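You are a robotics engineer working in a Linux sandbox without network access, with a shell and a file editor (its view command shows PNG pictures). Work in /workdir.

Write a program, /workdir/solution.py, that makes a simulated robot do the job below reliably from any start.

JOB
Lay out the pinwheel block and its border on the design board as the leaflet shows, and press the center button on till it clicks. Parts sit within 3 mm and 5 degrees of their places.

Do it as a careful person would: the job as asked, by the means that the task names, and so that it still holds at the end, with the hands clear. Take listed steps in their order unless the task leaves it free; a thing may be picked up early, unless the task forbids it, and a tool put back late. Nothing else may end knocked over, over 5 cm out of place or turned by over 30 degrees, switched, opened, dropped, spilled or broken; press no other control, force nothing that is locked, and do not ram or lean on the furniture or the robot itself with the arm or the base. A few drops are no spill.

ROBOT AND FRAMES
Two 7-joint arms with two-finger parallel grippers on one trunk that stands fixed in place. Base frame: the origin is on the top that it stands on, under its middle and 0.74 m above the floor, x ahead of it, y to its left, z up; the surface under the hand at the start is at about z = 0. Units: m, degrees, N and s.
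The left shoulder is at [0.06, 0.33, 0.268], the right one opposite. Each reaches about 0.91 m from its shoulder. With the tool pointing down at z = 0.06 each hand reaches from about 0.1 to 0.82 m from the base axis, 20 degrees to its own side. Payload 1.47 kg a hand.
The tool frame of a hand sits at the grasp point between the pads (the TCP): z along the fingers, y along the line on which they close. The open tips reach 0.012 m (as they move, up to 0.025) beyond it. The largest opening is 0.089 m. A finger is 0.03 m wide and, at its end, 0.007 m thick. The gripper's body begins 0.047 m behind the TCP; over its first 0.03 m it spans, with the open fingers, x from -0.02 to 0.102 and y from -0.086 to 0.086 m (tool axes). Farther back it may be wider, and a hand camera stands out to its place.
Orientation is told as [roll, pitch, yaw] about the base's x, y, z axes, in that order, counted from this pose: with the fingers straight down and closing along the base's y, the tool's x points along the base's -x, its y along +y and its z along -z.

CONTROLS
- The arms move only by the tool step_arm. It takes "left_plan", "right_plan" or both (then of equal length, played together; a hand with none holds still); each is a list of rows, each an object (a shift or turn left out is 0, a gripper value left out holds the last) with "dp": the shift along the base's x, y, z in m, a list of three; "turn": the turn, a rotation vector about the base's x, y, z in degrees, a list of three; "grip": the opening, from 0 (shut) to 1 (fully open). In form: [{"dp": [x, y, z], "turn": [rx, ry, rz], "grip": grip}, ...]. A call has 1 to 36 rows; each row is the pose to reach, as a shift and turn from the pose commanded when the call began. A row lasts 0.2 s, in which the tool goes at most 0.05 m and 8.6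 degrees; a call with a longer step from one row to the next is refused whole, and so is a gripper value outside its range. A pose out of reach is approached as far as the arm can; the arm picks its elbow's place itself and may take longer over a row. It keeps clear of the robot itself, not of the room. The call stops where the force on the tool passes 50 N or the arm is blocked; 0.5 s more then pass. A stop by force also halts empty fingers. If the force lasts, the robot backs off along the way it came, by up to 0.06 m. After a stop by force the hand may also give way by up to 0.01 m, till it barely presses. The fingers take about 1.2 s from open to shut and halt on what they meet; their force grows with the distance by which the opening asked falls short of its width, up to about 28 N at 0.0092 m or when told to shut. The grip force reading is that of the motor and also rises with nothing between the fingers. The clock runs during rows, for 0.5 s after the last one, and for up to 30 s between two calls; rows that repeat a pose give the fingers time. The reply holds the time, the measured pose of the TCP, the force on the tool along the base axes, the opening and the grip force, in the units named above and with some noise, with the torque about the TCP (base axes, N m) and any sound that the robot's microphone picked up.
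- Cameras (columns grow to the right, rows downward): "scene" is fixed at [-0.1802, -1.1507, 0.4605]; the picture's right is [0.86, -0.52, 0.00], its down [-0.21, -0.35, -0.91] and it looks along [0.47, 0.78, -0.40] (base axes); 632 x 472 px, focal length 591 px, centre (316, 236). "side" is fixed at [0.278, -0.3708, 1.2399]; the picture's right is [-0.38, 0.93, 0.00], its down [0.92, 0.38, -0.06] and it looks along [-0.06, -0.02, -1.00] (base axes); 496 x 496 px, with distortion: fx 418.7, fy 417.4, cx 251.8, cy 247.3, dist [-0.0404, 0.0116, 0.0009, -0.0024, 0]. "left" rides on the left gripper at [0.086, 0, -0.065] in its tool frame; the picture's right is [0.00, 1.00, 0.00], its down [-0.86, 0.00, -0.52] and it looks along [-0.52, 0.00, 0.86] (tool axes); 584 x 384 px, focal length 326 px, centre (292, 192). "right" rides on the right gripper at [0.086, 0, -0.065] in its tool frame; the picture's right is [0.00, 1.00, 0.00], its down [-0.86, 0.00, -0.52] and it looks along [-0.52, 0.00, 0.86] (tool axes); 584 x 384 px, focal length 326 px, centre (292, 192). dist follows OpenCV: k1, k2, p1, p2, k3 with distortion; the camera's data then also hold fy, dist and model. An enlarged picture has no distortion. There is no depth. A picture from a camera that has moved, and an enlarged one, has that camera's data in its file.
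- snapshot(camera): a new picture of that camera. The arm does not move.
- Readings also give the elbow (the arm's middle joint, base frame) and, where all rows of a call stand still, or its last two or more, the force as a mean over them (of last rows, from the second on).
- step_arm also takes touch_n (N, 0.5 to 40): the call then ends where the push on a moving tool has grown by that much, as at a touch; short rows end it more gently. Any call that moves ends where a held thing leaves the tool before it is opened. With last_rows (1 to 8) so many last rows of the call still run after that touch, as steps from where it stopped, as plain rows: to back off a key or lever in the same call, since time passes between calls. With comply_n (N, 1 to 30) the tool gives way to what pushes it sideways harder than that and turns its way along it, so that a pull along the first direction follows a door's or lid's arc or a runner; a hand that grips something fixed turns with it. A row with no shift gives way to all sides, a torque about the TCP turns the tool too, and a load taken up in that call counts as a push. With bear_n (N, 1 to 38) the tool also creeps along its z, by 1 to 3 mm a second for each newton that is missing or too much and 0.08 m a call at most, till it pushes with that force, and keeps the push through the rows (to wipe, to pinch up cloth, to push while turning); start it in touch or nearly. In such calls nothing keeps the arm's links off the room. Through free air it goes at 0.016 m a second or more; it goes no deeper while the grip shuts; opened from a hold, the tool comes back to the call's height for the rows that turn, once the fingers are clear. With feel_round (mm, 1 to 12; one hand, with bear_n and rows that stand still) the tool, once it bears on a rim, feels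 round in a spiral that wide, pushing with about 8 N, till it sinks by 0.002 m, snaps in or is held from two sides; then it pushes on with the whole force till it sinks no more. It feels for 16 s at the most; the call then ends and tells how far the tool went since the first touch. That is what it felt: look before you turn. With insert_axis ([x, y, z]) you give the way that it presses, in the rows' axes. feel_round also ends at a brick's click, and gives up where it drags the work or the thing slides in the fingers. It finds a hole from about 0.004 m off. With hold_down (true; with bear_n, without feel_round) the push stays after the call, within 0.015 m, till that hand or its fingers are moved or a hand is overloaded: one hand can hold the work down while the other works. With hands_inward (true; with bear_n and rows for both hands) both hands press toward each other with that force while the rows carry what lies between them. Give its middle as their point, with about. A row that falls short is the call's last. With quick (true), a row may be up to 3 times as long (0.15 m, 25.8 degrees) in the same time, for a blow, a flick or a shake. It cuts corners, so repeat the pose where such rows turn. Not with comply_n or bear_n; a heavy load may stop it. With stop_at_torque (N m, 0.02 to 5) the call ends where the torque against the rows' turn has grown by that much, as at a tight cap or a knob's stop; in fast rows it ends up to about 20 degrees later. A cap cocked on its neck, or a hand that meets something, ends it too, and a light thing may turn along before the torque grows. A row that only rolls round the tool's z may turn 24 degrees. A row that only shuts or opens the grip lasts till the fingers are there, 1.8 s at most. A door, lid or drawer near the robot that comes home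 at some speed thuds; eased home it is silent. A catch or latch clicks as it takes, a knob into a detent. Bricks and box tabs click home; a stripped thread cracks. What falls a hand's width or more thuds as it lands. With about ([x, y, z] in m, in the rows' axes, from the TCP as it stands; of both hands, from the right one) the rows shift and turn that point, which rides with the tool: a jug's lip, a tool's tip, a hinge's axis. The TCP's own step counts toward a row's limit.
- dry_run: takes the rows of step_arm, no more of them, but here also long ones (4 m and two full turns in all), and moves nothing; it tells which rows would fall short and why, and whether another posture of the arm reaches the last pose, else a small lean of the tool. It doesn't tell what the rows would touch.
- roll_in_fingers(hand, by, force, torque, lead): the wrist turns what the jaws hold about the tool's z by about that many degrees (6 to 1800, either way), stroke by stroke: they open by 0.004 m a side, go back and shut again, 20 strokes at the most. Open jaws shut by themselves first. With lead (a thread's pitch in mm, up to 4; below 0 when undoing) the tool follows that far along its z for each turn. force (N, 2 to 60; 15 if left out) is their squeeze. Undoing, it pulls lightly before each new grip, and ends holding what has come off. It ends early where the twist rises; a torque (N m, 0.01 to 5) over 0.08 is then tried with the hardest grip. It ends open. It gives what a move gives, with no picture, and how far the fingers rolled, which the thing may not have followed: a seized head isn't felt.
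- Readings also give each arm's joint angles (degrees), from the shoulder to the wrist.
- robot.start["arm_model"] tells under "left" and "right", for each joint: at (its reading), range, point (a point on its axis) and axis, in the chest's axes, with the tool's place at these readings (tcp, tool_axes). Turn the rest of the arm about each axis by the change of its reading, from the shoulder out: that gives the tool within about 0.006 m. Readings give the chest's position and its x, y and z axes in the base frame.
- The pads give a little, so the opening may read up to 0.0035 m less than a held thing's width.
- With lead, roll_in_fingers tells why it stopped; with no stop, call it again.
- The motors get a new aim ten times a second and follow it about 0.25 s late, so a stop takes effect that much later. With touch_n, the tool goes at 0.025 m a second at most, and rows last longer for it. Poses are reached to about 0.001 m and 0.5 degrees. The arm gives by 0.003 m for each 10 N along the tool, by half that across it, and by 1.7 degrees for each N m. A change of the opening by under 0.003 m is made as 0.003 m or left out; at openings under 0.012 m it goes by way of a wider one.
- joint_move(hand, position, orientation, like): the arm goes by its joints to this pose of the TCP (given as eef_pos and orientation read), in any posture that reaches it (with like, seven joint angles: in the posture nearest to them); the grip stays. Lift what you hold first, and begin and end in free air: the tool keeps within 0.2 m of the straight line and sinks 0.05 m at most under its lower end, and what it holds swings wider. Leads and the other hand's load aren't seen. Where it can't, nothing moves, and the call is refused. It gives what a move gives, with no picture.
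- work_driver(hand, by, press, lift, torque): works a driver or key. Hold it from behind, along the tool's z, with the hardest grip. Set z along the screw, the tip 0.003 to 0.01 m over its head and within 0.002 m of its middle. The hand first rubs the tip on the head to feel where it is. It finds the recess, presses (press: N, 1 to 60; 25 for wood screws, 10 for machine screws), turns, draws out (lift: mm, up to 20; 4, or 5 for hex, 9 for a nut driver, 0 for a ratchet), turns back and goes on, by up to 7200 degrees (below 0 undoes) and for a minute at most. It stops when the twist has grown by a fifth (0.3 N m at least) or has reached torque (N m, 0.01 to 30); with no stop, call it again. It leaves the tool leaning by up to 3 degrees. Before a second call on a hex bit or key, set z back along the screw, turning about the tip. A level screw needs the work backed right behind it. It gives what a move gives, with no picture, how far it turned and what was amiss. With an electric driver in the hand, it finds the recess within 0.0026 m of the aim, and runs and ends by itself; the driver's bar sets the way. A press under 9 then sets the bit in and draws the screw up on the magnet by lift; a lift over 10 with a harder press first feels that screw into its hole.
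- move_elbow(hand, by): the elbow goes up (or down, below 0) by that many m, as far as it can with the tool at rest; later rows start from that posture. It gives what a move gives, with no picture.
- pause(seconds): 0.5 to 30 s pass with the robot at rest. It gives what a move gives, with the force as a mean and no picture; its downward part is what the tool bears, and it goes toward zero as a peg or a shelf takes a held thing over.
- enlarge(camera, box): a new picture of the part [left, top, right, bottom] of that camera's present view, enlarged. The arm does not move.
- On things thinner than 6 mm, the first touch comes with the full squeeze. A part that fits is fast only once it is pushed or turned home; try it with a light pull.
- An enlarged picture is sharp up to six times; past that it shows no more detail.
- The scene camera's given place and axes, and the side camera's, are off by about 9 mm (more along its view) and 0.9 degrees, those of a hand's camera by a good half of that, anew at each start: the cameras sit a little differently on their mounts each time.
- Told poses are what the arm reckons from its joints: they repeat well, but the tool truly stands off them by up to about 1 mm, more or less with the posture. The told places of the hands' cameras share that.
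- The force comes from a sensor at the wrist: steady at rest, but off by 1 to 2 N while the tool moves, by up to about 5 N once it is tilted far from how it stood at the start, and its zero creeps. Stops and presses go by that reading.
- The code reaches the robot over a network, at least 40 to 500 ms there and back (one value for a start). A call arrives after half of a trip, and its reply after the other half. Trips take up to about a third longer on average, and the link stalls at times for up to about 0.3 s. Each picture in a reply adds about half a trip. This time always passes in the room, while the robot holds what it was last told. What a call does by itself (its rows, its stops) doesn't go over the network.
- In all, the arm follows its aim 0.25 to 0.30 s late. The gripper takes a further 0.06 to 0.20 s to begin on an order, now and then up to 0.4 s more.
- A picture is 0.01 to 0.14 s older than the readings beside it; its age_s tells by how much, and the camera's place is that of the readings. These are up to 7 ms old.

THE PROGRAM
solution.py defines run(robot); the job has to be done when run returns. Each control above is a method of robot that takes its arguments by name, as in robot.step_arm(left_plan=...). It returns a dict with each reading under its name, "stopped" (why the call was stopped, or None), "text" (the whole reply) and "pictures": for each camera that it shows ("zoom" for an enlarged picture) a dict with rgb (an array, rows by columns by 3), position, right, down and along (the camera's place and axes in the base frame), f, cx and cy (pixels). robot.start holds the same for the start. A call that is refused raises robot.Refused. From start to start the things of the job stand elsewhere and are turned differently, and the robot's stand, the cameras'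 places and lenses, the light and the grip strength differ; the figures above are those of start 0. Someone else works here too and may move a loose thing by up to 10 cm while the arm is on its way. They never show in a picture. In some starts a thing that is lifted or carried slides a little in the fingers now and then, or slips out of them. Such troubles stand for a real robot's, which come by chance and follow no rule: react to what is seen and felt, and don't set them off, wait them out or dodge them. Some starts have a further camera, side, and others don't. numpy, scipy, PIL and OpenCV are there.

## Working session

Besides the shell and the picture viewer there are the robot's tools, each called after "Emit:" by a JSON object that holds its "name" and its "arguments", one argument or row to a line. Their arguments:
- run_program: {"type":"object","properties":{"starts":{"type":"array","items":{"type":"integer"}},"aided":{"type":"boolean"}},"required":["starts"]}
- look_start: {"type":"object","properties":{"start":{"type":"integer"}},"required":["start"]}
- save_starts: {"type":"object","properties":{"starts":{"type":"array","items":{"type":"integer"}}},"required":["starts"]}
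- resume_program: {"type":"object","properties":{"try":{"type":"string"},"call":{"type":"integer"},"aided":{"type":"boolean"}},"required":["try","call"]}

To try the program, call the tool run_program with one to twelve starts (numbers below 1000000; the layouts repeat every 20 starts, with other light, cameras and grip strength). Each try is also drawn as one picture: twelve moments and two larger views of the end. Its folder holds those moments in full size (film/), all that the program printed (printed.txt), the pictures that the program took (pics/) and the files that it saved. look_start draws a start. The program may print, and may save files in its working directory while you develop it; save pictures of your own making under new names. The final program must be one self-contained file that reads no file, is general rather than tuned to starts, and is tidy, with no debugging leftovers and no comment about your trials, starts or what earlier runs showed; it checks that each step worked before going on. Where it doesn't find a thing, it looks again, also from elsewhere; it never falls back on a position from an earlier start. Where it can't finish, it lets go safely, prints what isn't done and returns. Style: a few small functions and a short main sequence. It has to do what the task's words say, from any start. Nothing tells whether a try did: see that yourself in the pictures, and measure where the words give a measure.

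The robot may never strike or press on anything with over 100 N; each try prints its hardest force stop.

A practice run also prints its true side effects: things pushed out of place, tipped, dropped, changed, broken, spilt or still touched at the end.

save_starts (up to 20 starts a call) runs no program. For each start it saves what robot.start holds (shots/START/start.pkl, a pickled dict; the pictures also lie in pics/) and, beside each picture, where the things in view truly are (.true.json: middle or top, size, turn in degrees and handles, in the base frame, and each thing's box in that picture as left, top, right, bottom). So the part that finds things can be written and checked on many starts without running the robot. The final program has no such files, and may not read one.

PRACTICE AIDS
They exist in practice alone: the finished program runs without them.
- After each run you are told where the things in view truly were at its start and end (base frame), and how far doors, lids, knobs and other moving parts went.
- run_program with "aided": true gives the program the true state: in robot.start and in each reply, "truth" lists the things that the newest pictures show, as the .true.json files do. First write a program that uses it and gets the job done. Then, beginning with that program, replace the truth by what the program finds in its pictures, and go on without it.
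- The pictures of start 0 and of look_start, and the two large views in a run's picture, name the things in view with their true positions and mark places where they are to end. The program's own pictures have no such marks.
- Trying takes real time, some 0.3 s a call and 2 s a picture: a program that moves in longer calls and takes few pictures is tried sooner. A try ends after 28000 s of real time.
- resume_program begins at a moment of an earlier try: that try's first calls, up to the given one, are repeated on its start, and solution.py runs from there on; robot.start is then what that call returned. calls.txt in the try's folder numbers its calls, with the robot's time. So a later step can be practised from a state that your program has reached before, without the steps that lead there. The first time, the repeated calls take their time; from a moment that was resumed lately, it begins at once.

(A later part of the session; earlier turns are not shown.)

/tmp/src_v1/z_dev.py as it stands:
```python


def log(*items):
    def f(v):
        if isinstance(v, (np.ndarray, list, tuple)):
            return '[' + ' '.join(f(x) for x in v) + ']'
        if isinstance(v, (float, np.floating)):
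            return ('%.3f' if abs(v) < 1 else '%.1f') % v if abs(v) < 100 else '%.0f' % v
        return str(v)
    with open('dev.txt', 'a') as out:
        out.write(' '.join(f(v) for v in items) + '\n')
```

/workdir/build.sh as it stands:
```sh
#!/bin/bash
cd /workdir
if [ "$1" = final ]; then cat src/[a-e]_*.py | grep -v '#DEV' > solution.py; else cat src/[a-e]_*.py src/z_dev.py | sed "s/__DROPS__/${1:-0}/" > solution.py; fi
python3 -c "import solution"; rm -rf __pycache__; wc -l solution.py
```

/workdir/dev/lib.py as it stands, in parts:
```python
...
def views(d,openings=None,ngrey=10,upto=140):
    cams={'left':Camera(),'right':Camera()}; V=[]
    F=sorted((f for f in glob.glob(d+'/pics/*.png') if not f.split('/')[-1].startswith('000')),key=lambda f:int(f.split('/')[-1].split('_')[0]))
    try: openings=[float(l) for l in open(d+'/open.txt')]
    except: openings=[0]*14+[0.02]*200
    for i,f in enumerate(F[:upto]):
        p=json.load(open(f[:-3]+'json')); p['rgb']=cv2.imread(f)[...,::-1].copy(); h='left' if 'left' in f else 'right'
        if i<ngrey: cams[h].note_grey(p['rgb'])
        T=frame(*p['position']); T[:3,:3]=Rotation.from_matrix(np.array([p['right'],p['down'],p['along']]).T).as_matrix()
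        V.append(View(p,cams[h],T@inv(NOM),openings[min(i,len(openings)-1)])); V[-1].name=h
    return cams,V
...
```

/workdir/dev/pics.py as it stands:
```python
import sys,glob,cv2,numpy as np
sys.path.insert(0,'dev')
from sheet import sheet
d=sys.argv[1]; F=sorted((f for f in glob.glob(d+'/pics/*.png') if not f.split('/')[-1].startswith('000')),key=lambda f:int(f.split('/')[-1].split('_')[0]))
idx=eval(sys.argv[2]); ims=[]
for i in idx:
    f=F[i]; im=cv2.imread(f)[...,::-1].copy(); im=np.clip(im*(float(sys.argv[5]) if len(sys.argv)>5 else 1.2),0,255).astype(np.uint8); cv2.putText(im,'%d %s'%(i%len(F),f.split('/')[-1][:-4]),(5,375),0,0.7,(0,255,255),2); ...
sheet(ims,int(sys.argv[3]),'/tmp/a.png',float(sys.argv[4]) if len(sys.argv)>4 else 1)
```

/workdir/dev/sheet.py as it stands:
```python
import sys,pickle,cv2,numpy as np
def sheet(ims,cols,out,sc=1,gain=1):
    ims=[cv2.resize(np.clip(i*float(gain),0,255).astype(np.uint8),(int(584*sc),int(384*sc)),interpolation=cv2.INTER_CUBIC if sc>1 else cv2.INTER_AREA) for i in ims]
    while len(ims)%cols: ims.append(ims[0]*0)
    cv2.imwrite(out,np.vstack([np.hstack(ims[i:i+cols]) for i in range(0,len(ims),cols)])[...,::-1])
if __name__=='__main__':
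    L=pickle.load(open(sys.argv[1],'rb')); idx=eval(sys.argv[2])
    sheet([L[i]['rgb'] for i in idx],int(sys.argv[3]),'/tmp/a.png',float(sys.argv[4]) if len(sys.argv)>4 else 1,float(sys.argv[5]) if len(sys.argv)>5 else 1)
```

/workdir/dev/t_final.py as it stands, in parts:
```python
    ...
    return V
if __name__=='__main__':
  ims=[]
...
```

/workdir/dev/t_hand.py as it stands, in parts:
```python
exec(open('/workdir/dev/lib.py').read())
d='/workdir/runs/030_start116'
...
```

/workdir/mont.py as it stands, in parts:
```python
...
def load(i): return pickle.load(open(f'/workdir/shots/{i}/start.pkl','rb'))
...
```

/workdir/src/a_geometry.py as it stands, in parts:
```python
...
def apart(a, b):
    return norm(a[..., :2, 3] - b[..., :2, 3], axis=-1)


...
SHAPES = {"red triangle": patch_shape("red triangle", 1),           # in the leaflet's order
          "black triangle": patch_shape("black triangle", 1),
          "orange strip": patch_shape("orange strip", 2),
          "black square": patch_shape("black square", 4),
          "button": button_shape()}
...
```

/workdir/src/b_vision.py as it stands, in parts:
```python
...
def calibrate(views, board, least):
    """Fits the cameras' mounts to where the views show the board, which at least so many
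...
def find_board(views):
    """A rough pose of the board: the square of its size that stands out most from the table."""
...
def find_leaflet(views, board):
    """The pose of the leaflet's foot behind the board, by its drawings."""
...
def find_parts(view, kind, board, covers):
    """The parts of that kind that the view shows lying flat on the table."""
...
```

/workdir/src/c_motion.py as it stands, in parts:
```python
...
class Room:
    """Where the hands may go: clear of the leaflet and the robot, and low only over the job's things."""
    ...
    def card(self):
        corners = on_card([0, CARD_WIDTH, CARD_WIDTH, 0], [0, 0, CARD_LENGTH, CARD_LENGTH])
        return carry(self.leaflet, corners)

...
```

View /tmp/a.png

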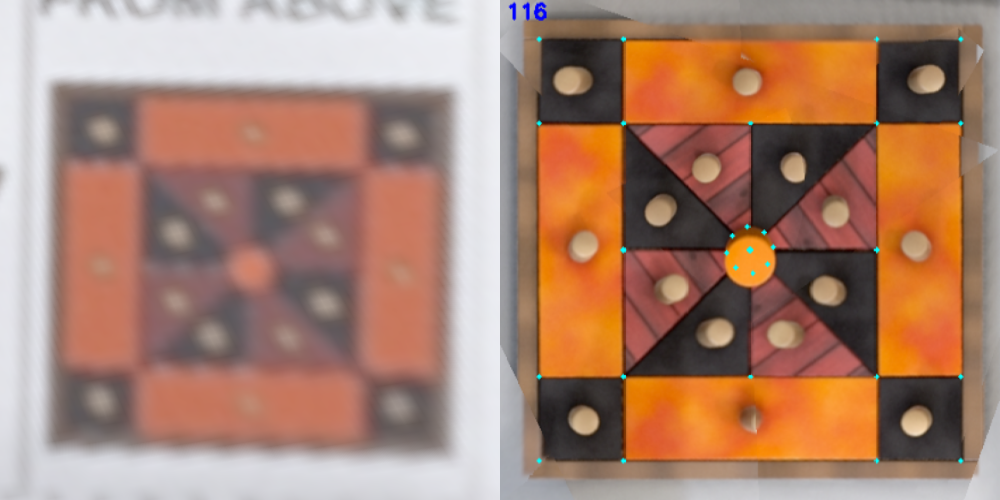

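```bash
cd /workdir && python3 - <<'EOF'
n=0
for l in open('runs/030_start111/calls.txt'):
    if 'snapshot' in l: n+=1
    w=l.split()
    if len(w)>4: print(n-1,l.strip()[:150]) if 'changed by as much' not in l else None
print(n)
EOF
tail -3 runs/030_start111/calls.txt; grep -c . runs/030_start111/calls.txt; python3 - <<'EOF'
import glob,json
F=sorted((f for f in glob.glob('/workdir/runs/030_start111/pics/*.json') if not f.split('/')[-1].startswith('000')),key=lambda f:int(f.split('/')[-1].split('_')[0]))
for i,f in enumerate(F):
    if i>=64:
        p=json.load(open(f)); print(i,f.split('_')[-1][0],[round(x,3) for x in p['position']],end=' | ')
EOF
```

```text
159
821 1205.5 s snapshot
822 1208.2 s step_arm
823 1211.0 s joint_move
823
64 l [0.517, 0.549, 0.446] | 65 l [0.45, 0.334, 0.446] | 66 l [0.45, -0.006, 0.446] | 67 l [0.497, 0.12, 0.445] | 68 l [0.345, -0.015, 0.445] | 69 r [0.518, -0.55, 0.445] | 70 r [0.45, -0.334, 0.445] | 71 r [0.451, 0.006, 0.445] | 72 r [0.498, -0.12, 0.445] | 73 r [0.347, 0.014, 0.445] | 74 r [0.228, -0.058, 0.225] | 75 r [0.457, -0.235, 0.225] | 76 r [0.267, -0.634, 0.204] | 77 r [0.268, -0.633, 0.124] | 78 r [0.214, -0.263, 0.169] | 79 r [0.213, -0.262, 0.169] | 80 r [0.212, -0.262, 0.205] | 81 r [0.551, -0.508, 0.181] | 82 r [0.551, -0.508, 0.101] | 83 r [0.499, -0.252, 0.146] | 84 r [0.498, -0.25, 0.146] | 85 r [0.499, -0.251, 0.146] | 86 r [0.499, -0.249, 0.146] | 87 r [0.499, -0.25, 0.146] | 88 r [0.5, -0.253, 0.146] | 89 r [0.5, -0.252, 0.145] | 90 r [0.5, -0.251, 0.146] | 91 r [0.499, -0.25, 0.146] | 92 r [0.498, -0.251, 0.147] | 93 r [0.498, -0.254, 0.146] | 94 r [0.5, -0.253, 0.146] | 95 r [0.408, -0.551, 0.445] | 96 r [0.341, -0.334, 0.445] | 97 r [0.341, 0.005, 0.445] | 98 r [0.388, -0.12, 0.445] | 99 r [0.236, 0.015, 0.445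] | 100 l [0.406, 0.55, 0.445] | 101 l [0.34, 0.334, 0.445] | 102 l [0.34, -0.006, 0.445] | 103 l [0.386, 0.12, 0.445] | 104 l [0.235, -0.015, 0.445] | 105 l [0.206, -0.164, 0.225] | 106 l [0.361, -0.284, 0.225] | 107 l [0.553, 0.107, 0.182] | 108 l [0.554, 0.107, 0.102] | 109 l [0.446, -0.148, 0.147] | 110 l [0.446, -0.148, 0.186] | 111 l [0.653, 0.272, 0.182] | 112 l [0.652, 0.271, 0.102] | 113 l [0.249, -0.031, 0.146] | 114 l [0.249, -0.032, 0.185] | 115 r [0.388, -0.39, 0.182] | 116 r [0.388, -0.39, 0.101] | 117 r [0.387, -0.202, 0.146] | 118 r [0.388, -0.203, 0.185] | 119 r [0.662, -0.542, 0.21] | 120 r [0.661, -0.542, 0.131] | 121 r [0.187, -0.341, 0.176] | 122 r [0.309, -0.428, 0.211] | 123 r [0.311, -0.429, 0.131] | 124 r [0.185, -0.34, 0.175] | 125 r [0.309, -0.428, 0.211] | 126 r [0.309, -0.428, 0.131] | 127 r [0.323, -0.408, 0.166] | 128 r [0.256, -0.16, 0.165] | 129 r [0.36, -0.265, 0.166] | 130 r [0.199, -0.377, 0.211] | 131 r [0.201, -0.377, 0.13] | 132 r [0.177, -0.274, 0.175] | 133 r [0.178, -0.272, 0.175] | 134 r [0.179, -0.274, 0.176] | 135 r [0.178, -0.273, 0.175] | 136 r [0.326, -0.363, 0.211] | 137 r [0.324, -0.361, 0.13] | 138 r [0.18, -0.272, 0.175] | 139 r [0.179, -0.272, 0.212] | 140 r [0.215, -0.138, 0.225] | 141 r [0.411, -0.164, 0.224] | 142 r [0.308, -0.348, 0.225] | 143 r [0.225, -0.207, 0.185] | 144 r [0.252, -0.004, 0.185] | 145 r [0.292, -0.175, 0.166] | 146 r [0.323, -0.409, 0.166] | 147 r [0.612, -0.536, 0.14] | 148 r [0.612, -0.536, 0.061] | 149 r [0.372, -0.282, 0.107] | 150 r [0.371, -0.28, 0.106] | 151 r [0.371, -0.281, 0.15] | 152 r [0.36, -0.281, 0.226] | 153 r [0.348, -0.039, 0.225] | 154 r [0.15, -0.189, 0.225] | 155 r [0.323, -0.225, 0.185] | 156 r [0.475, -0.377, 0.185] | 157 r [0.396, -0.368, 0.185] | 158 r [0.317, -0.179, 0.185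] | 
```

```bash
cd /workdir && python3 dev/pics.py runs/030_start111 "[82,83,88,94,120,121,124,126,132,135,138,139]" 4 0.85
```

```text
(no output)
```

View /tmp/a.png

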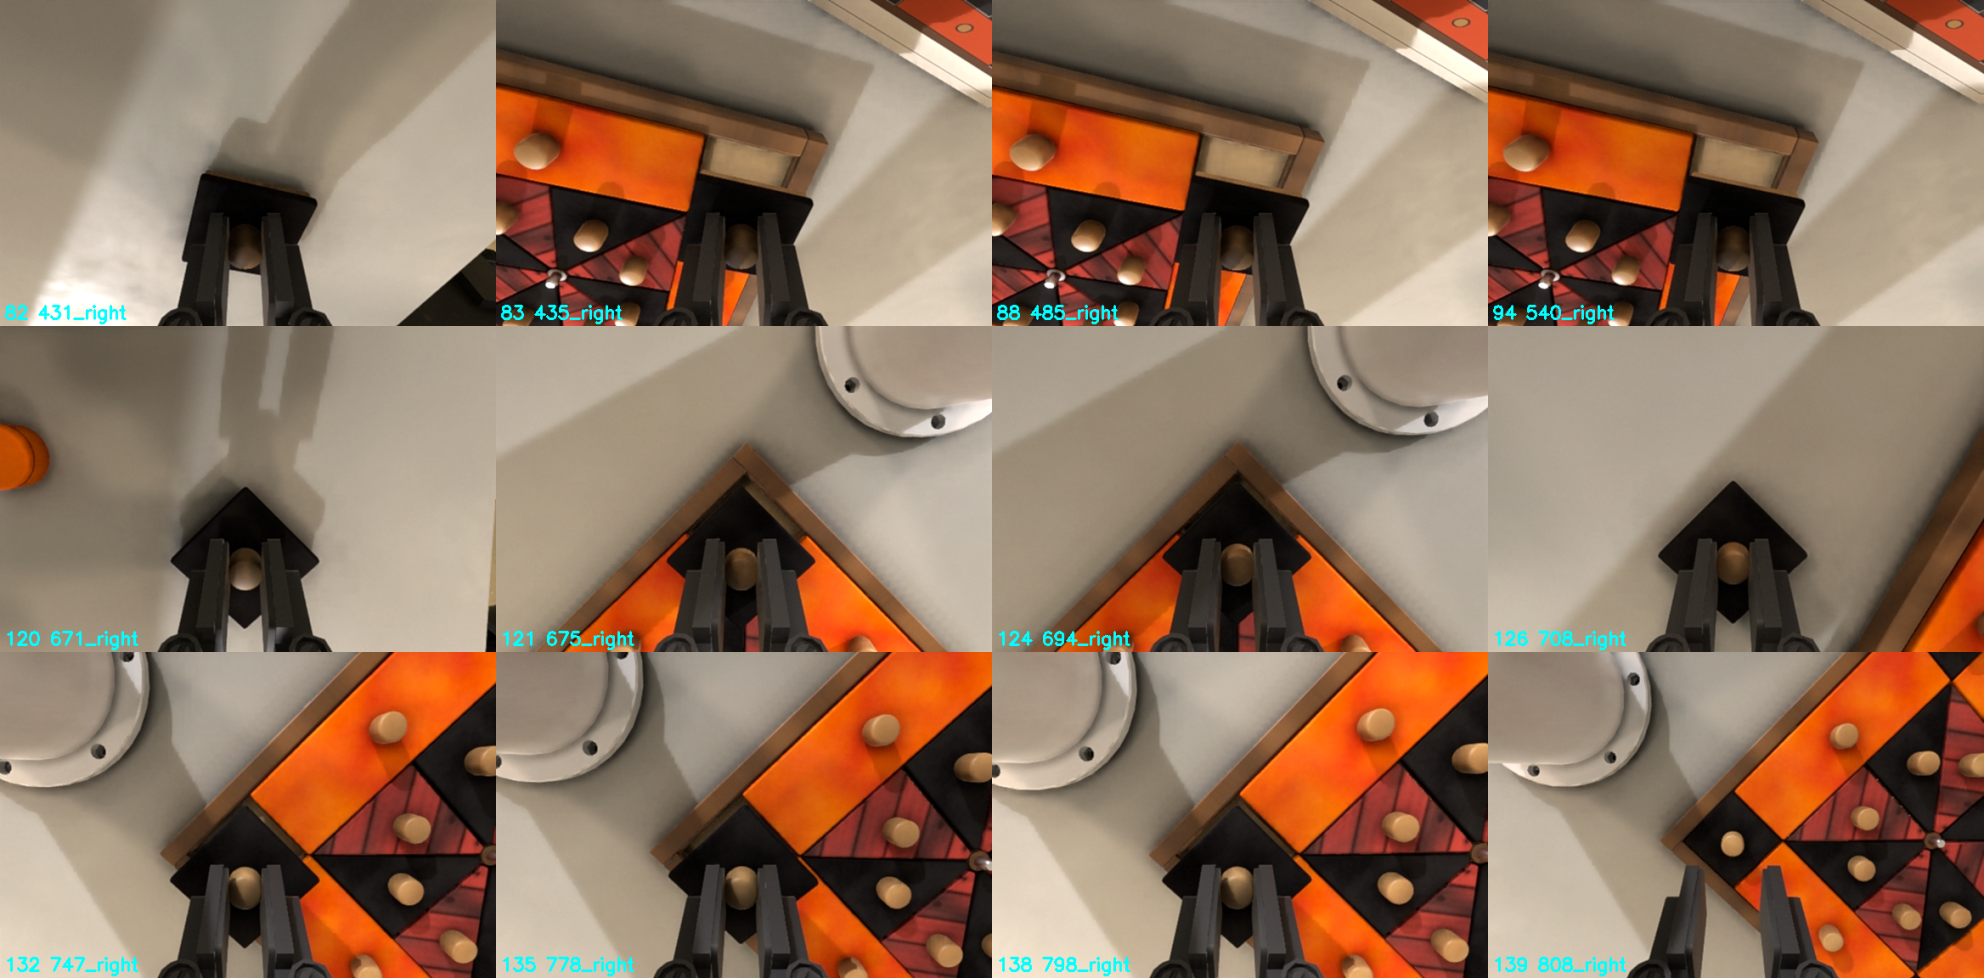

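```bash
cd /workdir && cp solution.py final_030.py && cp -r src src_bak_030 && ./build.sh 0
```

```text
1314 solution.py
```

Emit:
{"name": "run_program", "arguments": {
  "starts": [111,117],
  "aided": true
}}

```text
start 111: the program ran to its end; ended at 988 s after 682 calls; force stops 0; side effects: none; picture: runs/031_start111/film.png
truly, at the start (base frame, m): design board middle [0.306, -0.19, 0.014], turned -84.0 degrees; red triangle patch middle [0.138, 0.052, 0.012], turned 62.0 degrees; red triangle patch middle [0.244, 0.064, 0.012], turned 85.0 degrees; red triangle patch middle [0.376, 0.035, 0.012], turned -109.0 degrees; red triangle patch middle [0.446, 0.063, 0.012], turned 90.0 degrees; black triangle patch middle [0.307, -0.4, 0.012], turned -94.0 degrees; black triangle patch middle [0.154, -0.448, 0.012], turned -121.0 degrees; black triangle patch middle [0.444, -0.421, 0.012], turned -81.0 degrees; black triangle patch middle [0.433, -0.443, 0.012], turned 96.0 degrees; orange border strip middle [0.341, 0.164, 0.012], turned -107.0 degrees; orange border strip middle [0.239, 0.284, 0.012], turned -97.0 degrees; orange border strip middle [0.307, -0.535, 0.012], turned -95.0 degrees; orange border strip middle [0.206, -0.622, 0.012], turned -100.0 degrees; black corner square middle [0.548, 0.192, 0.012], turned -117.0 degrees; black corner square middle [0.567, 0.278, 0.012], turned 131.0 degrees; black corner square middle [0.468, -0.535, 0.012], turned 5.0 degrees
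truly, at the end (base frame, m): design board middle [0.305, -0.19, 0.014], turned -84.0 degrees; red triangle patch middle [0.343, -0.149, 0.021], turned 6.0 degrees; red triangle patch middle [0.264, -0.152, 0.021], turned 96.0 degrees; red triangle patch middle [0.348, -0.227, 0.021], turned -84.0 degrees; red triangle patch middle [0.269, -0.231, 0.021], turned -174.0 degrees; black triangle patch middle [0.273, -0.234, 0.021], turned -174.0 degrees; black triangle patch middle [0.35, -0.223, 0.021], turned -84.0 degrees; black triangle patch middle [0.34, -0.145, 0.021], turned 6.0 degrees; black triangle patch middle [0.262, -0.157, 0.021], turned 96.0 degrees; orange border strip middle [0.316, -0.29, 0.021], turned -84.0 degrees; orange border strip middle [0.296, -0.089, 0.021], turned 96.0 degrees; orange border strip middle [0.407, -0.18, 0.021], turned -174.0 degrees; orange border strip middle [0.205, -0.2, 0.021], turned -174.0 degrees; black corner square middle [0.396, -0.079, 0.021], turned -174.0 degrees; black corner square middle [0.195, -0.099, 0.021], turned 96.0 degrees; black corner square middle [0.417, -0.28, 0.021], turned 6.0 degrees
Trouble: the orange strip slid in the fingers
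Done: all parts sit in their places and the button clicked.

start 117: the program ran to its end; ended at 990 s after 664 calls; force stops 0; side effects: none; picture: runs/031_start117/film.png
truly, at the start (base frame, m): design board middle [0.273, -0.044, 0.014], turned -84.0 degrees; red triangle patch middle [0.072, 0.212, 0.012], turned -5.0 degrees; red triangle patch middle [0.217, 0.17, 0.012], turned 90.0 degrees; red triangle patch middle [0.387, 0.183, 0.012], turned -87.0 degrees; red triangle patch middle [0.592, 0.393, 0.012], turned -138.0 degrees; black triangle patch middle [0.238, -0.271, 0.012], turned -93.0 degrees; black triangle patch middle [0.234, -0.282, 0.012], turned 80.0 degrees; black triangle patch middle [0.414, -0.273, 0.012], turned -99.0 degrees; black triangle patch middle [0.347, -0.277, 0.012], turned 73.0 degrees; orange border strip middle [0.248, 0.288, 0.012], turned -90.0 degrees; orange border strip middle [0.207, 0.424, 0.012], turned 64.0 degrees; orange border strip middle [0.27, -0.372, 0.012], turned -91.0 degrees; orange border strip middle [0.244, -0.46, 0.012], turned -85.0 degrees; black corner square middle [0.48, 0.363, 0.012], turned -73.0 degrees; black corner square middle [0.374, 0.365, 0.012], turned 35.0 degrees; black corner square middle [0.615, -0.305, 0.012], turned -158.0 degrees
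truly, at the end (base frame, m): design board middle [0.271, -0.044, 0.014], turned -84.0 degrees; red triangle patch middle [0.313, -0.081, 0.021], turned -84.0 degrees; red triangle patch middle [0.23, -0.008, 0.021], turned 96.0 degrees; red triangle patch middle [0.236, -0.086, 0.021], turned -174.0 degrees; red triangle patch middle [0.308, -0.003, 0.021], turned 6.0 degrees; black triangle patch middle [0.315, -0.077, 0.021], turned -84.0 degrees; black triangle patch middle [0.305, 0.0, 0.021], turned 6.0 degrees; black triangle patch middle [0.238, -0.088, 0.021], turned -175.0 degrees; black triangle patch middle [0.228, -0.011, 0.021], turned 96.0 degrees; orange border strip middle [0.261, 0.056, 0.021], turned -84.0 degrees; orange border strip middle [0.282, -0.146, 0.021], turned -84.0 degrees; orange border strip middle [0.373, -0.034, 0.021], turned 6.0 degrees; orange border strip middle [0.17, -0.054, 0.021], turned 6.0 degrees; black corner square middle [0.363, 0.067, 0.021], turned -84.0 degrees; black corner square middle [0.161, 0.046, 0.021], turned 96.0 degrees; black corner square middle [0.18, -0.155, 0.021], turned -174.0 degrees
Trouble: the part slipped out of the fingers
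Trouble: the fingers missed the red triangle
Trouble: the black triangle is no longer where it was
Trouble: the fingers missed the black triangle
Trouble: the orange strip slid in the fingers
Trouble: the button does not sit in its place
Done: all parts sit in their places and the button clicked.
```

```bash
cd /workdir && f(){ grep -v -e "^chest" -e "joints allow" -e "changed by as much" $1 | cut -c1-150; }; f runs/031_start111/dev.txt | grep -E "black square [0-9] (l|r)|sight|sink|  board|survey" | sed -n '/black square/,$p' | head -70; echo; f runs/031_start117/dev.txt | grep -B7 -A7 -E "no longer|missed the black" | grep -v "  J "| head -60;  f runs/031_start117/dev.txt | grep -B12 -A22 "button does not" | grep -v -e "  J " -e "sits [rob][elr]"
```

```text
 93 black square 3 right 0.54 [0.47 -0.54 -0.00] [0.46 -26.7 91.7 -0.00] [0.36 7.6 58.1 0.00] 721
 96  sight [0.03 -0.03] -0.10 0.97 -0.32 0.97 [0.02 -0.62 -24.8 300 [50.0 50.0 23.0]]
 96   board [-0.01 1.4] 0.07 0.69
 96  sink [0.31 0.07 -0.06] 0.20
 97   board [-0.22 -0.22] -0.08 0.69
 97 black square 1 left 1.5 [0.57 0.28 -0.00] [0.51 -5.8 107 0.00] [0.45 -72.4 138 0.00] 747
100  sight [0.01 -0.02] -0.06 1.0 -0.62 1.0 [-0.68 -0.42 -24.9 30.6 [50.0 50.0 23.0]]
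100   board [-1.4 1.3] 0.16 0.77
100  sink [0.96 -0.19 5.0] 0.80
100  sink [0.96 -0.39 4.9] 0.80
101  sight [0.22 -0.02] 5.1 1.0 -0.35 1.0 [-1.9 -0.24 -25.3 35.4 [50.0 50.0 23.0]]
101   board [0.04 -0.26] -0.00 0.81
101  sink [0.13 0.56 -0.09] 0.80
102   board [0.32 0.11] 0.07 0.82
102 black square 0 left 0.76 [0.55 0.19 -0.00] [0.51 -15.8 109 0.00] [0.53 -50.4 86.3 0.00] 791
105  sight [0.38 -0.04] -4.7 1.0 -0.07 1.0 [-0.56 -0.41 -25.0 145 [50.0 50.0 23.0]]
105   board [-0.12 -0.46] -0.03 0.95
105  sink [0.01 -0.07 -0.38] 0.70
106   board [-0.05 0.03] -0.00 0.88
106 black square 2 right 7.9 [0.61 -0.54 -0.00] [0.58 -20.8 196 21.0] [0.16 12.6 38.3 21.0] 818
109  sight [0.23 0.13] -0.32 0.97 8.5 0.91 [149 -142 -10.8 315 [50.0 50.0 23.0]]
109   board [0.64 -1.5] -0.08 0.91
109  sink [0.19 -0.09 0.05] 0.00
110   board [0.44 -0.25] 0.08 0.70
113   board [0.06 -0.12] -0.01 0.68
113   board [-0.80 0.16] -0.18 0.57
113   board [-0.16 -0.40] -0.11 0.61
115   board [0.23 0.35] -0.06 0.65
115   board [0.38 0.70] 0.05 0.77
118  sight [-0.23 0.30] -0.05 0.58 5.8 0.76 None
118   board [-0.18 0.72] 0.02 0.78
118  sink [-0.05 -0.35 8.1] 0.10
118  sink [-0.05 -0.45 8.0] -0.30
119  sight [-0.08 0.16] 0.13 0.58 5.4 0.86 None
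119   board [-0.11 0.00] -0.02 0.82
119  sink [0.39 -0.13 7.8] 0.10
119  sink [0.19 -0.23 7.6] 0.60
120  sight [0.05 0.18] 0.05 0.56 5.5 0.80 None
120   board [0.04 0.17] 0.01 0.80
120  sink [0.20 0.80 7.6] 0.10
120  sink [-0.00 0.80 7.6] 0.20
121  sight [0.18 0.29] 0.27 0.58 5.6 0.80 None
121   board [-0.08 0.09] 0.01 0.78
121  sink [-0.23 -0.71 7.7] 0.00
121  sink [-0.43 -0.51 7.7] 0.10
122  sight [0.37 0.30] -0.14 0.67 5.0 0.81 None
122   board [-0.10 -0.28] -0.04 0.80
122  sink [-0.00 0.73 6.5] -0.10
122  sink [-0.00 -0.07 0.46] -2.9
123   board [-0.22 0.25] 0.11 0.77
126   board [0.26 -0.72] -0.20 0.73
126   board [0.30 -1.4] -0.17 0.67
126   board [0.39 -0.72] -0.10 0.69
128   board [0.32 -0.08] -0.06 0.80
128   board [-0.42 0.30] -0.38 0.57
130   board [0.08 -0.51] 0.31 0.80
130   board [0.47 -0.66] 0.31 0.61

 46  sight [0.07 0.39] 0.12 0.89 -1.0 0.92 [8.9 12.7 -24.9 89.9 [74.0 70.0 23.0]]
 46   board [0.20 -0.03] -0.12 0.90
 46  sink [0.00 0.08 -0.32] 0.00
 47   board [-0.35 0.19] 0.02 0.89
 47  sits black triangle 2 1.1 0.61
 47 black triangle 3 right 2.0 [0.25 -0.26 -0.00] [0.20 20.1 157 -8.0] [0.38 44.7 141 -8.0] 365
 48 TROUBLE the black triangle is no longer where it was 
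 51   fallen [245 -257 0.00] 0.89 0.67 0.68 [247 -259 -0.36] 1.1
 51   fallen [398 -359 6.0] 0.87 0.71 0.78 [389 -357 7.2] 22.1
 51   fallen [221 -293 3.0] 0.86 0.68 0.76 [222 -292 -0.03] 2.2
 51   fallen [230 -110 9.0] 0.58 0.56 0.73 [231 -105 -1.1] 30.3
 51 black triangle 3 right 8.1 [0.39 -0.36 0.01] [0.34 -4.8 149 -0.70] 386
 51 TROUBLE the fingers missed the black triangle 
 54   fallen [251 -261 0.00] 0.81 0.72 0.69 [249 -260 0.41] 0.94
 54 black triangle 3 right 1.5 [0.25 -0.26 0.00] [0.20 19.9 322 7.7] [0.38 44.6 306 8.0] 416
 55  look [-1.6 0.64] 0.74
110  sink [0.30 0.01 7.5] 0.10
110  sink [0.40 -0.59 6.8] -0.20
110  sink [0.40 -0.49 6.3] 0.00
110  sink [0.40 -0.39 6.0] 0.80
111  sight [-0.33 0.13] 0.69 1.0 -0.47 1.0 None
111   board [-0.07 0.01] 0.06 0.73
111  sink [-0.05 0.37 7.5] 0.00
111  sink [0.25 -0.53 1.8] 0.50
111  sink [0.45 -0.43 1.3] 2.3
111  sink [0.45 -0.53 0.71] 2.1
112   board [0.21 0.57] 0.12 0.74
112  sits button 0 1.2 0.49
112 TROUBLE the button does not sit in its place 
115   board [-0.19 -0.08] 0.06 0.70
115   board [-0.28 -0.22] 0.02 0.72
115   board [-0.45 0.25] 0.03 0.65
115   fallen [270 -45.6 15.0] 1.0 0.91 0.92 [273 -44.7 19.8] 2.8
115   fallen [192 65.4 0.00] 0.65 0.75 0.25 [194 63.7 0.93] 3.0
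115   fallen [225 -142 3.0] 0.63 0.62 0.49 [220 -138 8.1] 31.7
115   fallen [363 -84.6 21.0] 0.62 0.73 0.24 [367 -84.4 19.2] 8.3
115   fallen [165 -118 6.0] 0.59 0.74 0.28 [168 -117 7.7] 15.4
115   fallen [321 50.4 12.0] 0.58 0.68 0.17 [321 52.0 14.1] 3.0
115   fallen [177 5.4 12.0] 0.57 0.67 0.23 [175 8.4 14.1] 3.6
115   fallen [333 -121 12.0] 0.56 0.66 0.27 [335 -118 13.8] 20.9
115   fallen [249 -139 24.0] 0.56 0.69 0.35 [248 -138 28.3] 3.7
118   board [-0.02 0.03] -0.05 0.59
118   board [0.01 0.10] -0.01 0.66
118   board [0.59 0.33] -0.08 0.59
```

```bash
cd /workdir && f(){ grep -v -e "^chest" -e "joints allow" -e "changed by as much" $1 | cut -c1-150; }; f runs/031_start117/dev.txt | grep -A200 "^118" | grep -v -e "  J " -e "sits [rob][elr]" -e "  board"; python3 - <<'EOF'
import glob,collections,numpy as np
g=collections.defaultdict(list)
for f in sorted(glob.glob('runs/02[3-9]_start*/dev.txt')+glob.glob('runs/03*_start*/dev.txt')):
    for l in open(f):
        if ' sits ' in l:
            w=l.split(); g[' '.join(w[2:-3])].append((float(w[-2]),float(w[-1])))
for k,v in g.items():
    v=np.array(v); print(k,len(v),'clear',np.sort(v[:,1])[:10],'off',np.sort(v[:,0])[-8:])
EOF
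python3 dev/pics.py runs/031_start117 "[48,49,50,51,55,112]" 3 1 1.3
```

```text
122 button 0 right 8.1 [0.27 -0.04 0.02] [0.36 53.5 89.6 2.4] 883
122  aside [0.29 -0.24] -2.8
122 button 0 right 0.20 [0.29 -0.24 0.00] [0.25 21.1 159 -0.00] [0.36 53.3 103 0.00] 903
123  look [1.2 0.20] 0.91
124  held [0.95 -1.4] 0.00 0.90 [-0.36 1.3 -28.5] 27.3 None
125  sight [0.14 -0.20] 0.34 0.95 0.75 0.95 None
125  sink [-0.03 -0.25 7.3] 0.50
125  sink [0.27 -0.15 6.2] -0.30
125   EXTRA {'heard': 'snap'}
125  sink [-0.23 -0.45 1.6] -9.0
125  sink [0.47 0.35 0.61] -0.90
126  sits button 0 0.10 0.53
131  sits button 0 0.24 0.51
137   swing right None [-0.15 -0.42 -0.30 -3.2 -2.2 -4.3] [-76 -19 -3 110 0 89 -86] 990
137 END Done: all parts sit in their places and the button clicked. 990
red triangle 263 clear [0.61 0.64 0.68 0.69 0.71 0.73 0.75 0.75 0.76 0.77] off [2.2 2.2 2.3 2.3 2.5 2.6 2.7 2.8]
black triangle 273 clear [0.5  0.5  0.5  0.5  0.52 0.52 0.53 0.53 0.54 0.54] off [3.  3.1 3.1 3.1 3.2 3.3 3.7 3.8]
orange strip 266 clear [0.59 0.6  0.6  0.61 0.62 0.62 0.62 0.62 0.62 0.63] off [2.5 2.5 2.6 2.7 2.7 2.7 2.9 3. ]
black square 278 clear [0.35 0.42 0.44 0.44 0.45 0.46 0.46 0.46 0.47 0.47] off [2.5 2.5 2.5 2.7 2.7 2.8 3.2 4. ]
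button 45 clear [0.49 0.51 0.53 0.53 0.54 0.55 0.56 0.56 0.58 0.58] off [1.3 1.3 1.6 1.6 1.7 1.8 1.8 2. ]
```

View /tmp/a.png

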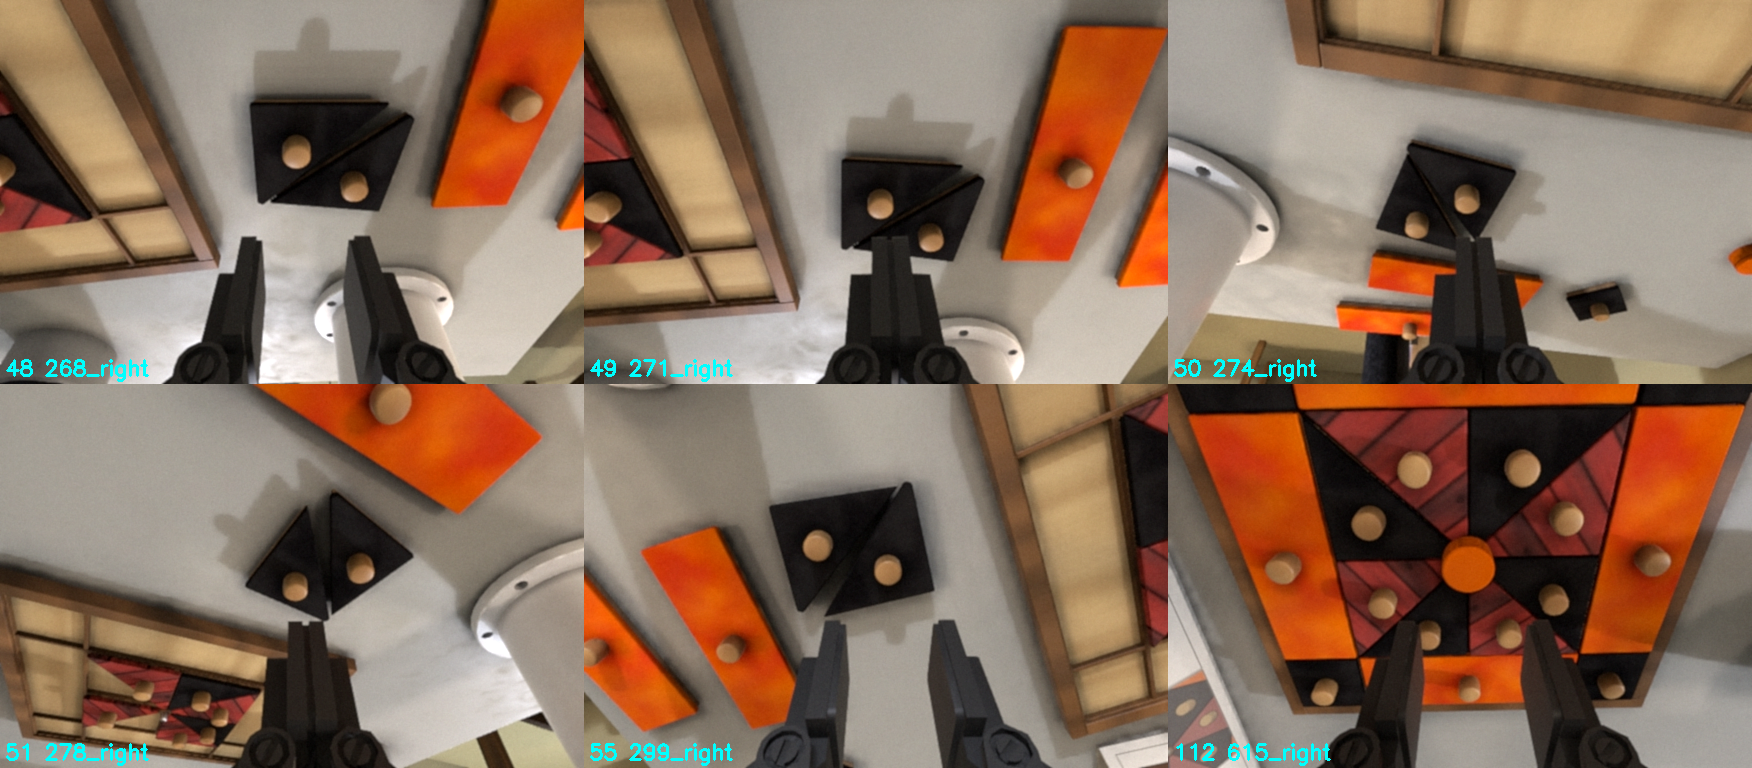

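```bash
cd /workdir && nproc && cat > dev/t_sure.py <<'EOF'
exec(open('/workdir/dev/lib.py').read())
import os
from multiprocessing import Pool
cv2.setNumThreads(1)
def work(d):
    try:
        cams,V=views(d,upto=16); b=calibrate(V[:10],find_board(V[:10]),1); b=calibrate(V[:16],b,1)
        room=Room(); room.leaflet=find_leaflet(V[:10],b)
        seen=[(p,i) for i,v in enumerate(V[:10]) for k in SHAPES for p in find_parts(v,k,b,[room.card()])]
        pickle.dump(dict(mounts={h:c.mount for h,c in cams.items()},board=b,leaflet=room.leaflet,seen=[(p.kind,p.pose,p.fit,i) for p,i in seen]),open('/tmp/cal_'+os.path.basename(d)+'.pkl','wb'))
        kept=[]; rival=[]
        for p,i in sorted(seen,key=lambda s:-s[0].fit):
            near=[q for q in kept if apart(p.pose,q.pose)<0.025]
            if not near: kept.append(p)
            elif near[0].kind!=p.kind: rival.append((near[0].fit-p.fit,p.fit,p.kind))
        return os.path.basename(d),len(kept),['%s %.2f'%(p.kind[0]+p.kind.split()[-1][0],p.fit) for p in kept[14:]],'rival',['%.2f/%.2f %s'%r for r in sorted(rival)[:1]]
    except Exception as e: return d,repr(e)
if __name__=='__main__':
    D=[d for d in sorted(glob.glob('/workdir/runs/02[2-9]_start*')+glob.glob('/workdir/runs/03*_start*')) if len(glob.glob(d+'/pics/*.png'))>40 and '025' not in d and '026' not in d]
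    with Pool(4) as p:
        for r in p.imap(work,D): print(*r,flush=True)
EOF
OMP_NUM_THREADS=1 OPENBLAS_NUM_THREADS=1 python3 dev/t_sure.py
```

```text
2
022_start16 30 ['bb 0.95', 'os 0.95', 'os 0.92', 'bb 0.62', 'bb 0.61', 'bb 0.57', 'bb 0.57', 'bb 0.57', 'bb 0.56', 'bb 0.56', 'bb 0.56', 'bb 0.55', 'bb 0.50', 'bb 0.50', 'bb 0.49', 'bb 0.49'] rival ['0.31/0.67 black square']
022_start4 30 ['rt 0.82', 'bt 0.80', 'bb 0.75', 'bb 0.70', 'bb 0.60', 'bb 0.58', 'bb 0.58', 'bb 0.57', 'bb 0.56', 'bb 0.56', 'bb 0.56', 'bb 0.54', 'bb 0.52', 'bb 0.52', 'bb 0.49', 'bb 0.49'] rival ['0.06/0.73 black square']
022_start8 34 ['bt 0.94', 'bt 0.93', 'bb 0.78', 'bb 0.61', 'bb 0.60', 'bb 0.59', 'bb 0.59', 'bb 0.58', 'bb 0.57', 'bb 0.56', 'bb 0.55', 'bb 0.55', 'bb 0.55', 'bb 0.55', 'bb 0.53', 'bb 0.52', 'bb 0.49', 'bb 0.48', 'bb 0.48', 'bb 0.44'] rival ['0.37/0.57 black square']
024_start21 33 ['bs 0.97', 'rt 0.94', 'bb 0.81', 'bb 0.63', 'bb 0.61', 'bb 0.58', 'bb 0.56', 'bb 0.55', 'bb 0.55', 'bb 0.54', 'bb 0.53', 'bb 0.52', 'bb 0.52', 'bb 0.52', 'bb 0.49', 'bb 0.48', 'bb 0.47', 'bb 0.46', 'bb 0.45'] rival ['0.29/0.71 black square']
024_start22 31 ['os 0.98', 'os 0.96', 'bb 0.82', 'bb 0.66', 'bb 0.63', 'bb 0.58', 'bb 0.57', 'bb 0.57', 'bb 0.56', 'bb 0.56', 'bb 0.55', 'bb 0.55', 'bb 0.54', 'bb 0.54', 'bb 0.52', 'bb 0.52', 'bb 0.52'] rival ['0.38/0.62 black square']
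024_start23 32 ['bt 0.89', 'bs 0.81', 'bb 0.75', 'bb 0.64', 'bb 0.60', 'bb 0.59', 'bb 0.59', 'bb 0.58', 'bb 0.58', 'bb 0.56', 'bb 0.56', 'bb 0.56', 'bb 0.55', 'bb 0.55', 'bb 0.55', 'bb 0.54', 'bb 0.48', 'bb 0.47'] rival ['0.31/0.63 black square']
024_start26 38 ['os 0.94', 'os 0.93', 'bb 0.79', 'bb 0.72', 'bb 0.64', 'bb 0.62', 'bb 0.61', 'bb 0.59', 'bb 0.57', 'bb 0.57', 'bb 0.57', 'bb 0.54', 'bb 0.54', 'bb 0.53', 'bb 0.53', 'bt 0.50', 'bb 0.50', 'bb 0.50', 'bb 0.49', 'bb 0.46', 'bb 0.46', 'bb 0.45', 'bb 0.44', 'bb 0.42'] rival ['0.34/0.65 button']
024_start29 32 ['bt 0.94', 'os 0.93', 'os 0.92', 'bb 0.69', 'bb 0.62', 'bb 0.61', 'bb 0.58', 'bb 0.56', 'bb 0.56', 'bb 0.55', 'bb 0.55', 'bb 0.55', 'bb 0.54', 'bt 0.53', 'bb 0.52', 'bt 0.51', 'bb 0.51', 'bb 0.50'] rival ['0.29/0.64 button']
024_start31 30 ['bt 0.94', 'os 0.89', 'bb 0.83', 'bb 0.63', 'bb 0.62', 'bb 0.60', 'bb 0.60', 'bb 0.58', 'bb 0.58', 'bb 0.58', 'bb 0.56', 'bb 0.55', 'bb 0.54', 'bb 0.54', 'bb 0.52', 'bb 0.48'] rival ['0.32/0.68 black square']
027_start32 32 ['bt 0.97', 'bs 0.95', 'os 0.94', 'bb 0.63', 'bb 0.62', 'bb 0.59', 'bb 0.58', 'bb 0.56', 'bb 0.56', 'bb 0.55', 'bb 0.54', 'bb 0.53', 'bb 0.53', 'bb 0.53', 'bb 0.53', 'bb 0.53', 'bb 0.52', 'bb 0.50'] rival ['0.28/0.69 black square']
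027_start33 30 ['bt 0.95', 'rt 0.93', 'rt 0.92', 'bb 0.72', 'bb 0.62', 'bb 0.61', 'bb 0.60', 'bb 0.59', 'bb 0.58', 'bb 0.57', 'bb 0.57', 'bb 0.55', 'bb 0.53', 'bb 0.52', 'bb 0.47', 'bb 0.47'] rival ['0.32/0.68 black square']
027_start34 30 ['os 0.96', 'bt 0.94', 'bb 0.84', 'bb 0.61', 'bb 0.59', 'bb 0.58', 'bb 0.58', 'bb 0.57', 'bb 0.56', 'bb 0.55', 'bb 0.55', 'bb 0.55', 'bb 0.53', 'bb 0.52', 'bb 0.51', 'bb 0.51'] rival ['0.32/0.65 button']
027_start37 32 ['rt 0.98', 'bt 0.90', 'bt 0.80', 'bb 0.60', 'bb 0.59', 'bb 0.58', 'bb 0.57', 'bb 0.57', 'bb 0.56', 'bb 0.56', 'bb 0.55', 'bb 0.55', 'bb 0.55', 'bb 0.54', 'bb 0.53', 'bb 0.50', 'bb 0.48', 'bb 0.47'] rival ['0.15/0.66 black square']
027_start38 32 ['bs 0.92', 'bs 0.86', 'bb 0.81', 'bb 0.64', 'bb 0.62', 'bb 0.56', 'bb 0.56', 'bb 0.55', 'bb 0.55', 'bb 0.54', 'bb 0.54', 'bb 0.54', 'bb 0.54', 'bb 0.52', 'bb 0.51', 'bb 0.50', 'bb 0.49', 'bb 0.47'] rival ['0.32/0.63 black square']
027_start39 31 ['bb 0.89', 'bs 0.88', 'bs 0.88', 'bb 0.65', 'bb 0.62', 'bb 0.60', 'bb 0.60', 'bb 0.59', 'bb 0.58', 'bb 0.56', 'bb 0.56', 'bb 0.55', 'bb 0.53', 'bb 0.53', 'bb 0.48', 'bb 0.47', 'bb 0.43'] rival ['0.34/0.58 button']
027_start46 30 ['rt 0.95', 'bb 0.90', 'bb 0.63', 'bb 0.62', 'bb 0.60', 'bb 0.59', 'bb 0.58', 'bb 0.56', 'bb 0.56', 'bb 0.54', 'bb 0.54', 'bb 0.54', 'bb 0.53', 'bb 0.52', 'bb 0.50', 'bb 0.46'] rival ['0.35/0.62 button']
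028_start10 32 ['bt 0.97', 'rt 0.97', 'os 0.97', 'bb 0.60', 'bb 0.58', 'bb 0.57', 'bb 0.57', 'bb 0.55', 'bb 0.55', 'bb 0.55', 'bb 0.53', 'bb 0.53', 'bb 0.53', 'bb 0.51', 'bb 0.51', 'bb 0.49', 'bb 0.49', 'bb 0.47'] rival ['0.26/0.74 button']
028_start15 32 ['os 0.91', 'bs 0.88', 'bb 0.87', 'bb 0.58', 'bb 0.58', 'bb 0.57', 'bb 0.56', 'bb 0.56', 'bb 0.54', 'bb 0.54', 'bb 0.54', 'bb 0.53', 'bb 0.53', 'bb 0.53', 'bb 0.52', 'bb 0.52', 'bb 0.51', 'bb 0.45'] rival ['0.36/0.55 button']
028_start19 31 ['bb 0.82', 'bt 0.81', 'bt 0.76', 'bb 0.66', 'bb 0.63', 'bb 0.59', 'bb 0.58', 'bb 0.57', 'bb 0.57', 'bb 0.57', 'bb 0.55', 'bb 0.54', 'bb 0.54', 'bb 0.53', 'bb 0.53', 'bb 0.48', 'bb 0.47'] rival ['0.32/0.60 black square']
029_start16 30 ['os 0.95', 'os 0.92', 'bb 0.90', 'bb 0.59', 'bb 0.59', 'bb 0.58', 'bb 0.58', 'bb 0.57', 'bb 0.56', 'bb 0.56', 'bb 0.55', 'bb 0.54', 'bb 0.53', 'bb 0.53', 'bb 0.52', 'bb 0.51'] rival ['0.27/0.65 button']
029_start4 29 ['rt 0.81', 'bt 0.81', 'bb 0.71', 'bb 0.67', 'bb 0.61', 'bb 0.61', 'bb 0.56', 'bb 0.55', 'bb 0.55', 'bb 0.54', 'bb 0.54', 'bb 0.53', 'bb 0.51', 'bb 0.48', 'bb 0.48'] rival ['0.08/0.73 black square']
030_start100 32 ['os 0.95', 'os 0.87', 'bb 0.86', 'bb 0.64', 'bb 0.62', 'bb 0.62', 'bb 0.61', 'bt 0.59', 'bb 0.58', 'bb 0.57', 'bb 0.57', 'bb 0.57', 'bb 0.56', 'bt 0.56', 'bb 0.54', 'bb 0.53', 'bb 0.51', 'bb 0.50'] rival ['0.37/0.51 button']
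030_start104 31 ['bt 0.86', 'rt 0.83', 'bb 0.76', 'bb 0.62', 'bb 0.58', 'bb 0.57', 'bb 0.57', 'bb 0.57', 'bb 0.56', 'bb 0.56', 'bb 0.55', 'bb 0.55', 'bb 0.53', 'bb 0.52', 'bb 0.51', 'bb 0.50', 'bb 0.44'] rival ['0.14/0.72 black square']
030_start108 34 ['bt 0.95', 'bt 0.95', 'bb 0.81', 'bb 0.60', 'bb 0.60', 'bb 0.59', 'bb 0.59', 'bb 0.58', 'bb 0.57', 'bb 0.57', 'bb 0.57', 'bb 0.56', 'bb 0.55', 'bb 0.55', 'bb 0.53', 'bb 0.53', 'bb 0.52', 'bb 0.52', 'bb 0.49', 'bb 0.48'] rival ['0.37/0.63 black square']
030_start110 32 ['bs 0.96', 'bt 0.95', 'bb 0.87', 'bb 0.63', 'bb 0.61', 'bb 0.61', 'bb 0.57', 'bb 0.56', 'bb 0.56', 'bb 0.55', 'bb 0.55', 'bb 0.54', 'bb 0.53', 'bb 0.53', 'bb 0.53', 'bb 0.52', 'bb 0.52', 'bb 0.51'] rival ['0.38/0.62 black square']
030_start111 30 ['bs 0.94', 'os 0.90', 'bb 0.84', 'bb 0.61', 'bb 0.59', 'bb 0.57', 'bb 0.56', 'bb 0.56', 'bb 0.56', 'bb 0.56', 'bb 0.55', 'bb 0.54', 'bb 0.54', 'bb 0.54', 'bb 0.54', 'bb 0.53'] rival ['0.30/0.61 button']
030_start113 31 ['rt 0.93', 'os 0.93', 'rt 0.91', 'bb 0.66', 'bb 0.65', 'bb 0.59', 'bb 0.57', 'bb 0.56', 'bb 0.56', 'bb 0.56', 'bb 0.55', 'bb 0.55', 'bb 0.55', 'bb 0.54', 'bb 0.51', 'bb 0.51', 'bb 0.50'] rival ['0.35/0.59 button']
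030_start115 30 ['os 0.92', 'bs 0.88', 'bb 0.81', 'bb 0.64', 'bb 0.61', 'bb 0.60', 'bb 0.57', 'bb 0.57', 'bb 0.56', 'bb 0.56', 'bb 0.55', 'bb 0.54', 'bb 0.54', 'bb 0.53', 'bb 0.53', 'bb 0.53'] rival ['0.37/0.63 black square']
030_start116 31 ['os 0.82', 'bs 0.79', 'bb 0.77', 'bb 0.58', 'bb 0.57', 'bb 0.57', 'bb 0.56', 'bb 0.56', 'bb 0.55', 'bb 0.55', 'bb 0.53', 'bb 0.53', 'bb 0.53', 'bb 0.52', 'bb 0.51', 'bb 0.51', 'bb 0.46'] rival ['0.24/0.58 button']
030_start117 32 ['bt 0.80', 'bt 0.70', 'bb 0.70', 'bb 0.70', 'bb 0.64', 'bb 0.62', 'bb 0.58', 'bb 0.58', 'bb 0.55', 'bb 0.55', 'bb 0.55', 'bb 0.53', 'bb 0.53', 'bb 0.52', 'bb 0.51', 'bb 0.50', 'bb 0.48', 'bb 0.43'] rival ['0.05/0.65 black square']
030_start119 34 ['bt 0.96', 'os 0.94', 'os 0.93', 'bb 0.60', 'bb 0.59', 'bb 0.59', 'bb 0.59', 'bb 0.58', 'bb 0.57', 'bb 0.56', 'bb 0.55', 'bb 0.55', 'bb 0.55', 'bb 0.54', 'bb 0.52', 'bb 0.51', 'bb 0.49', 'bb 0.49', 'bb 0.47', 'bb 0.46'] rival ['0.37/0.60 button']
031_start111 30 ['bs 0.94', 'os 0.91', 'bb 0.84', 'bb 0.64', 'bb 0.60', 'bb 0.60', 'bb 0.58', 'bb 0.58', 'bb 0.57', 'bb 0.57', 'bb 0.56', 'bb 0.55', 'bb 0.52', 'bb 0.51', 'bb 0.50', 'bb 0.49'] rival ['0.31/0.61 button']
031_start117 33 ['bt 0.77', 'bt 0.73', 'bb 0.71', 'bb 0.59', 'bb 0.59', 'bb 0.58', 'bb 0.57', 'bb 0.56', 'bb 0.55', 'bb 0.54', 'bb 0.54', 'bb 0.54', 'bb 0.53', 'bb 0.53', 'bb 0.52', 'bb 0.52', 'bb 0.47', 'bb 0.43', 'bb 0.40'] rival ['0.08/0.66 black square']
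```

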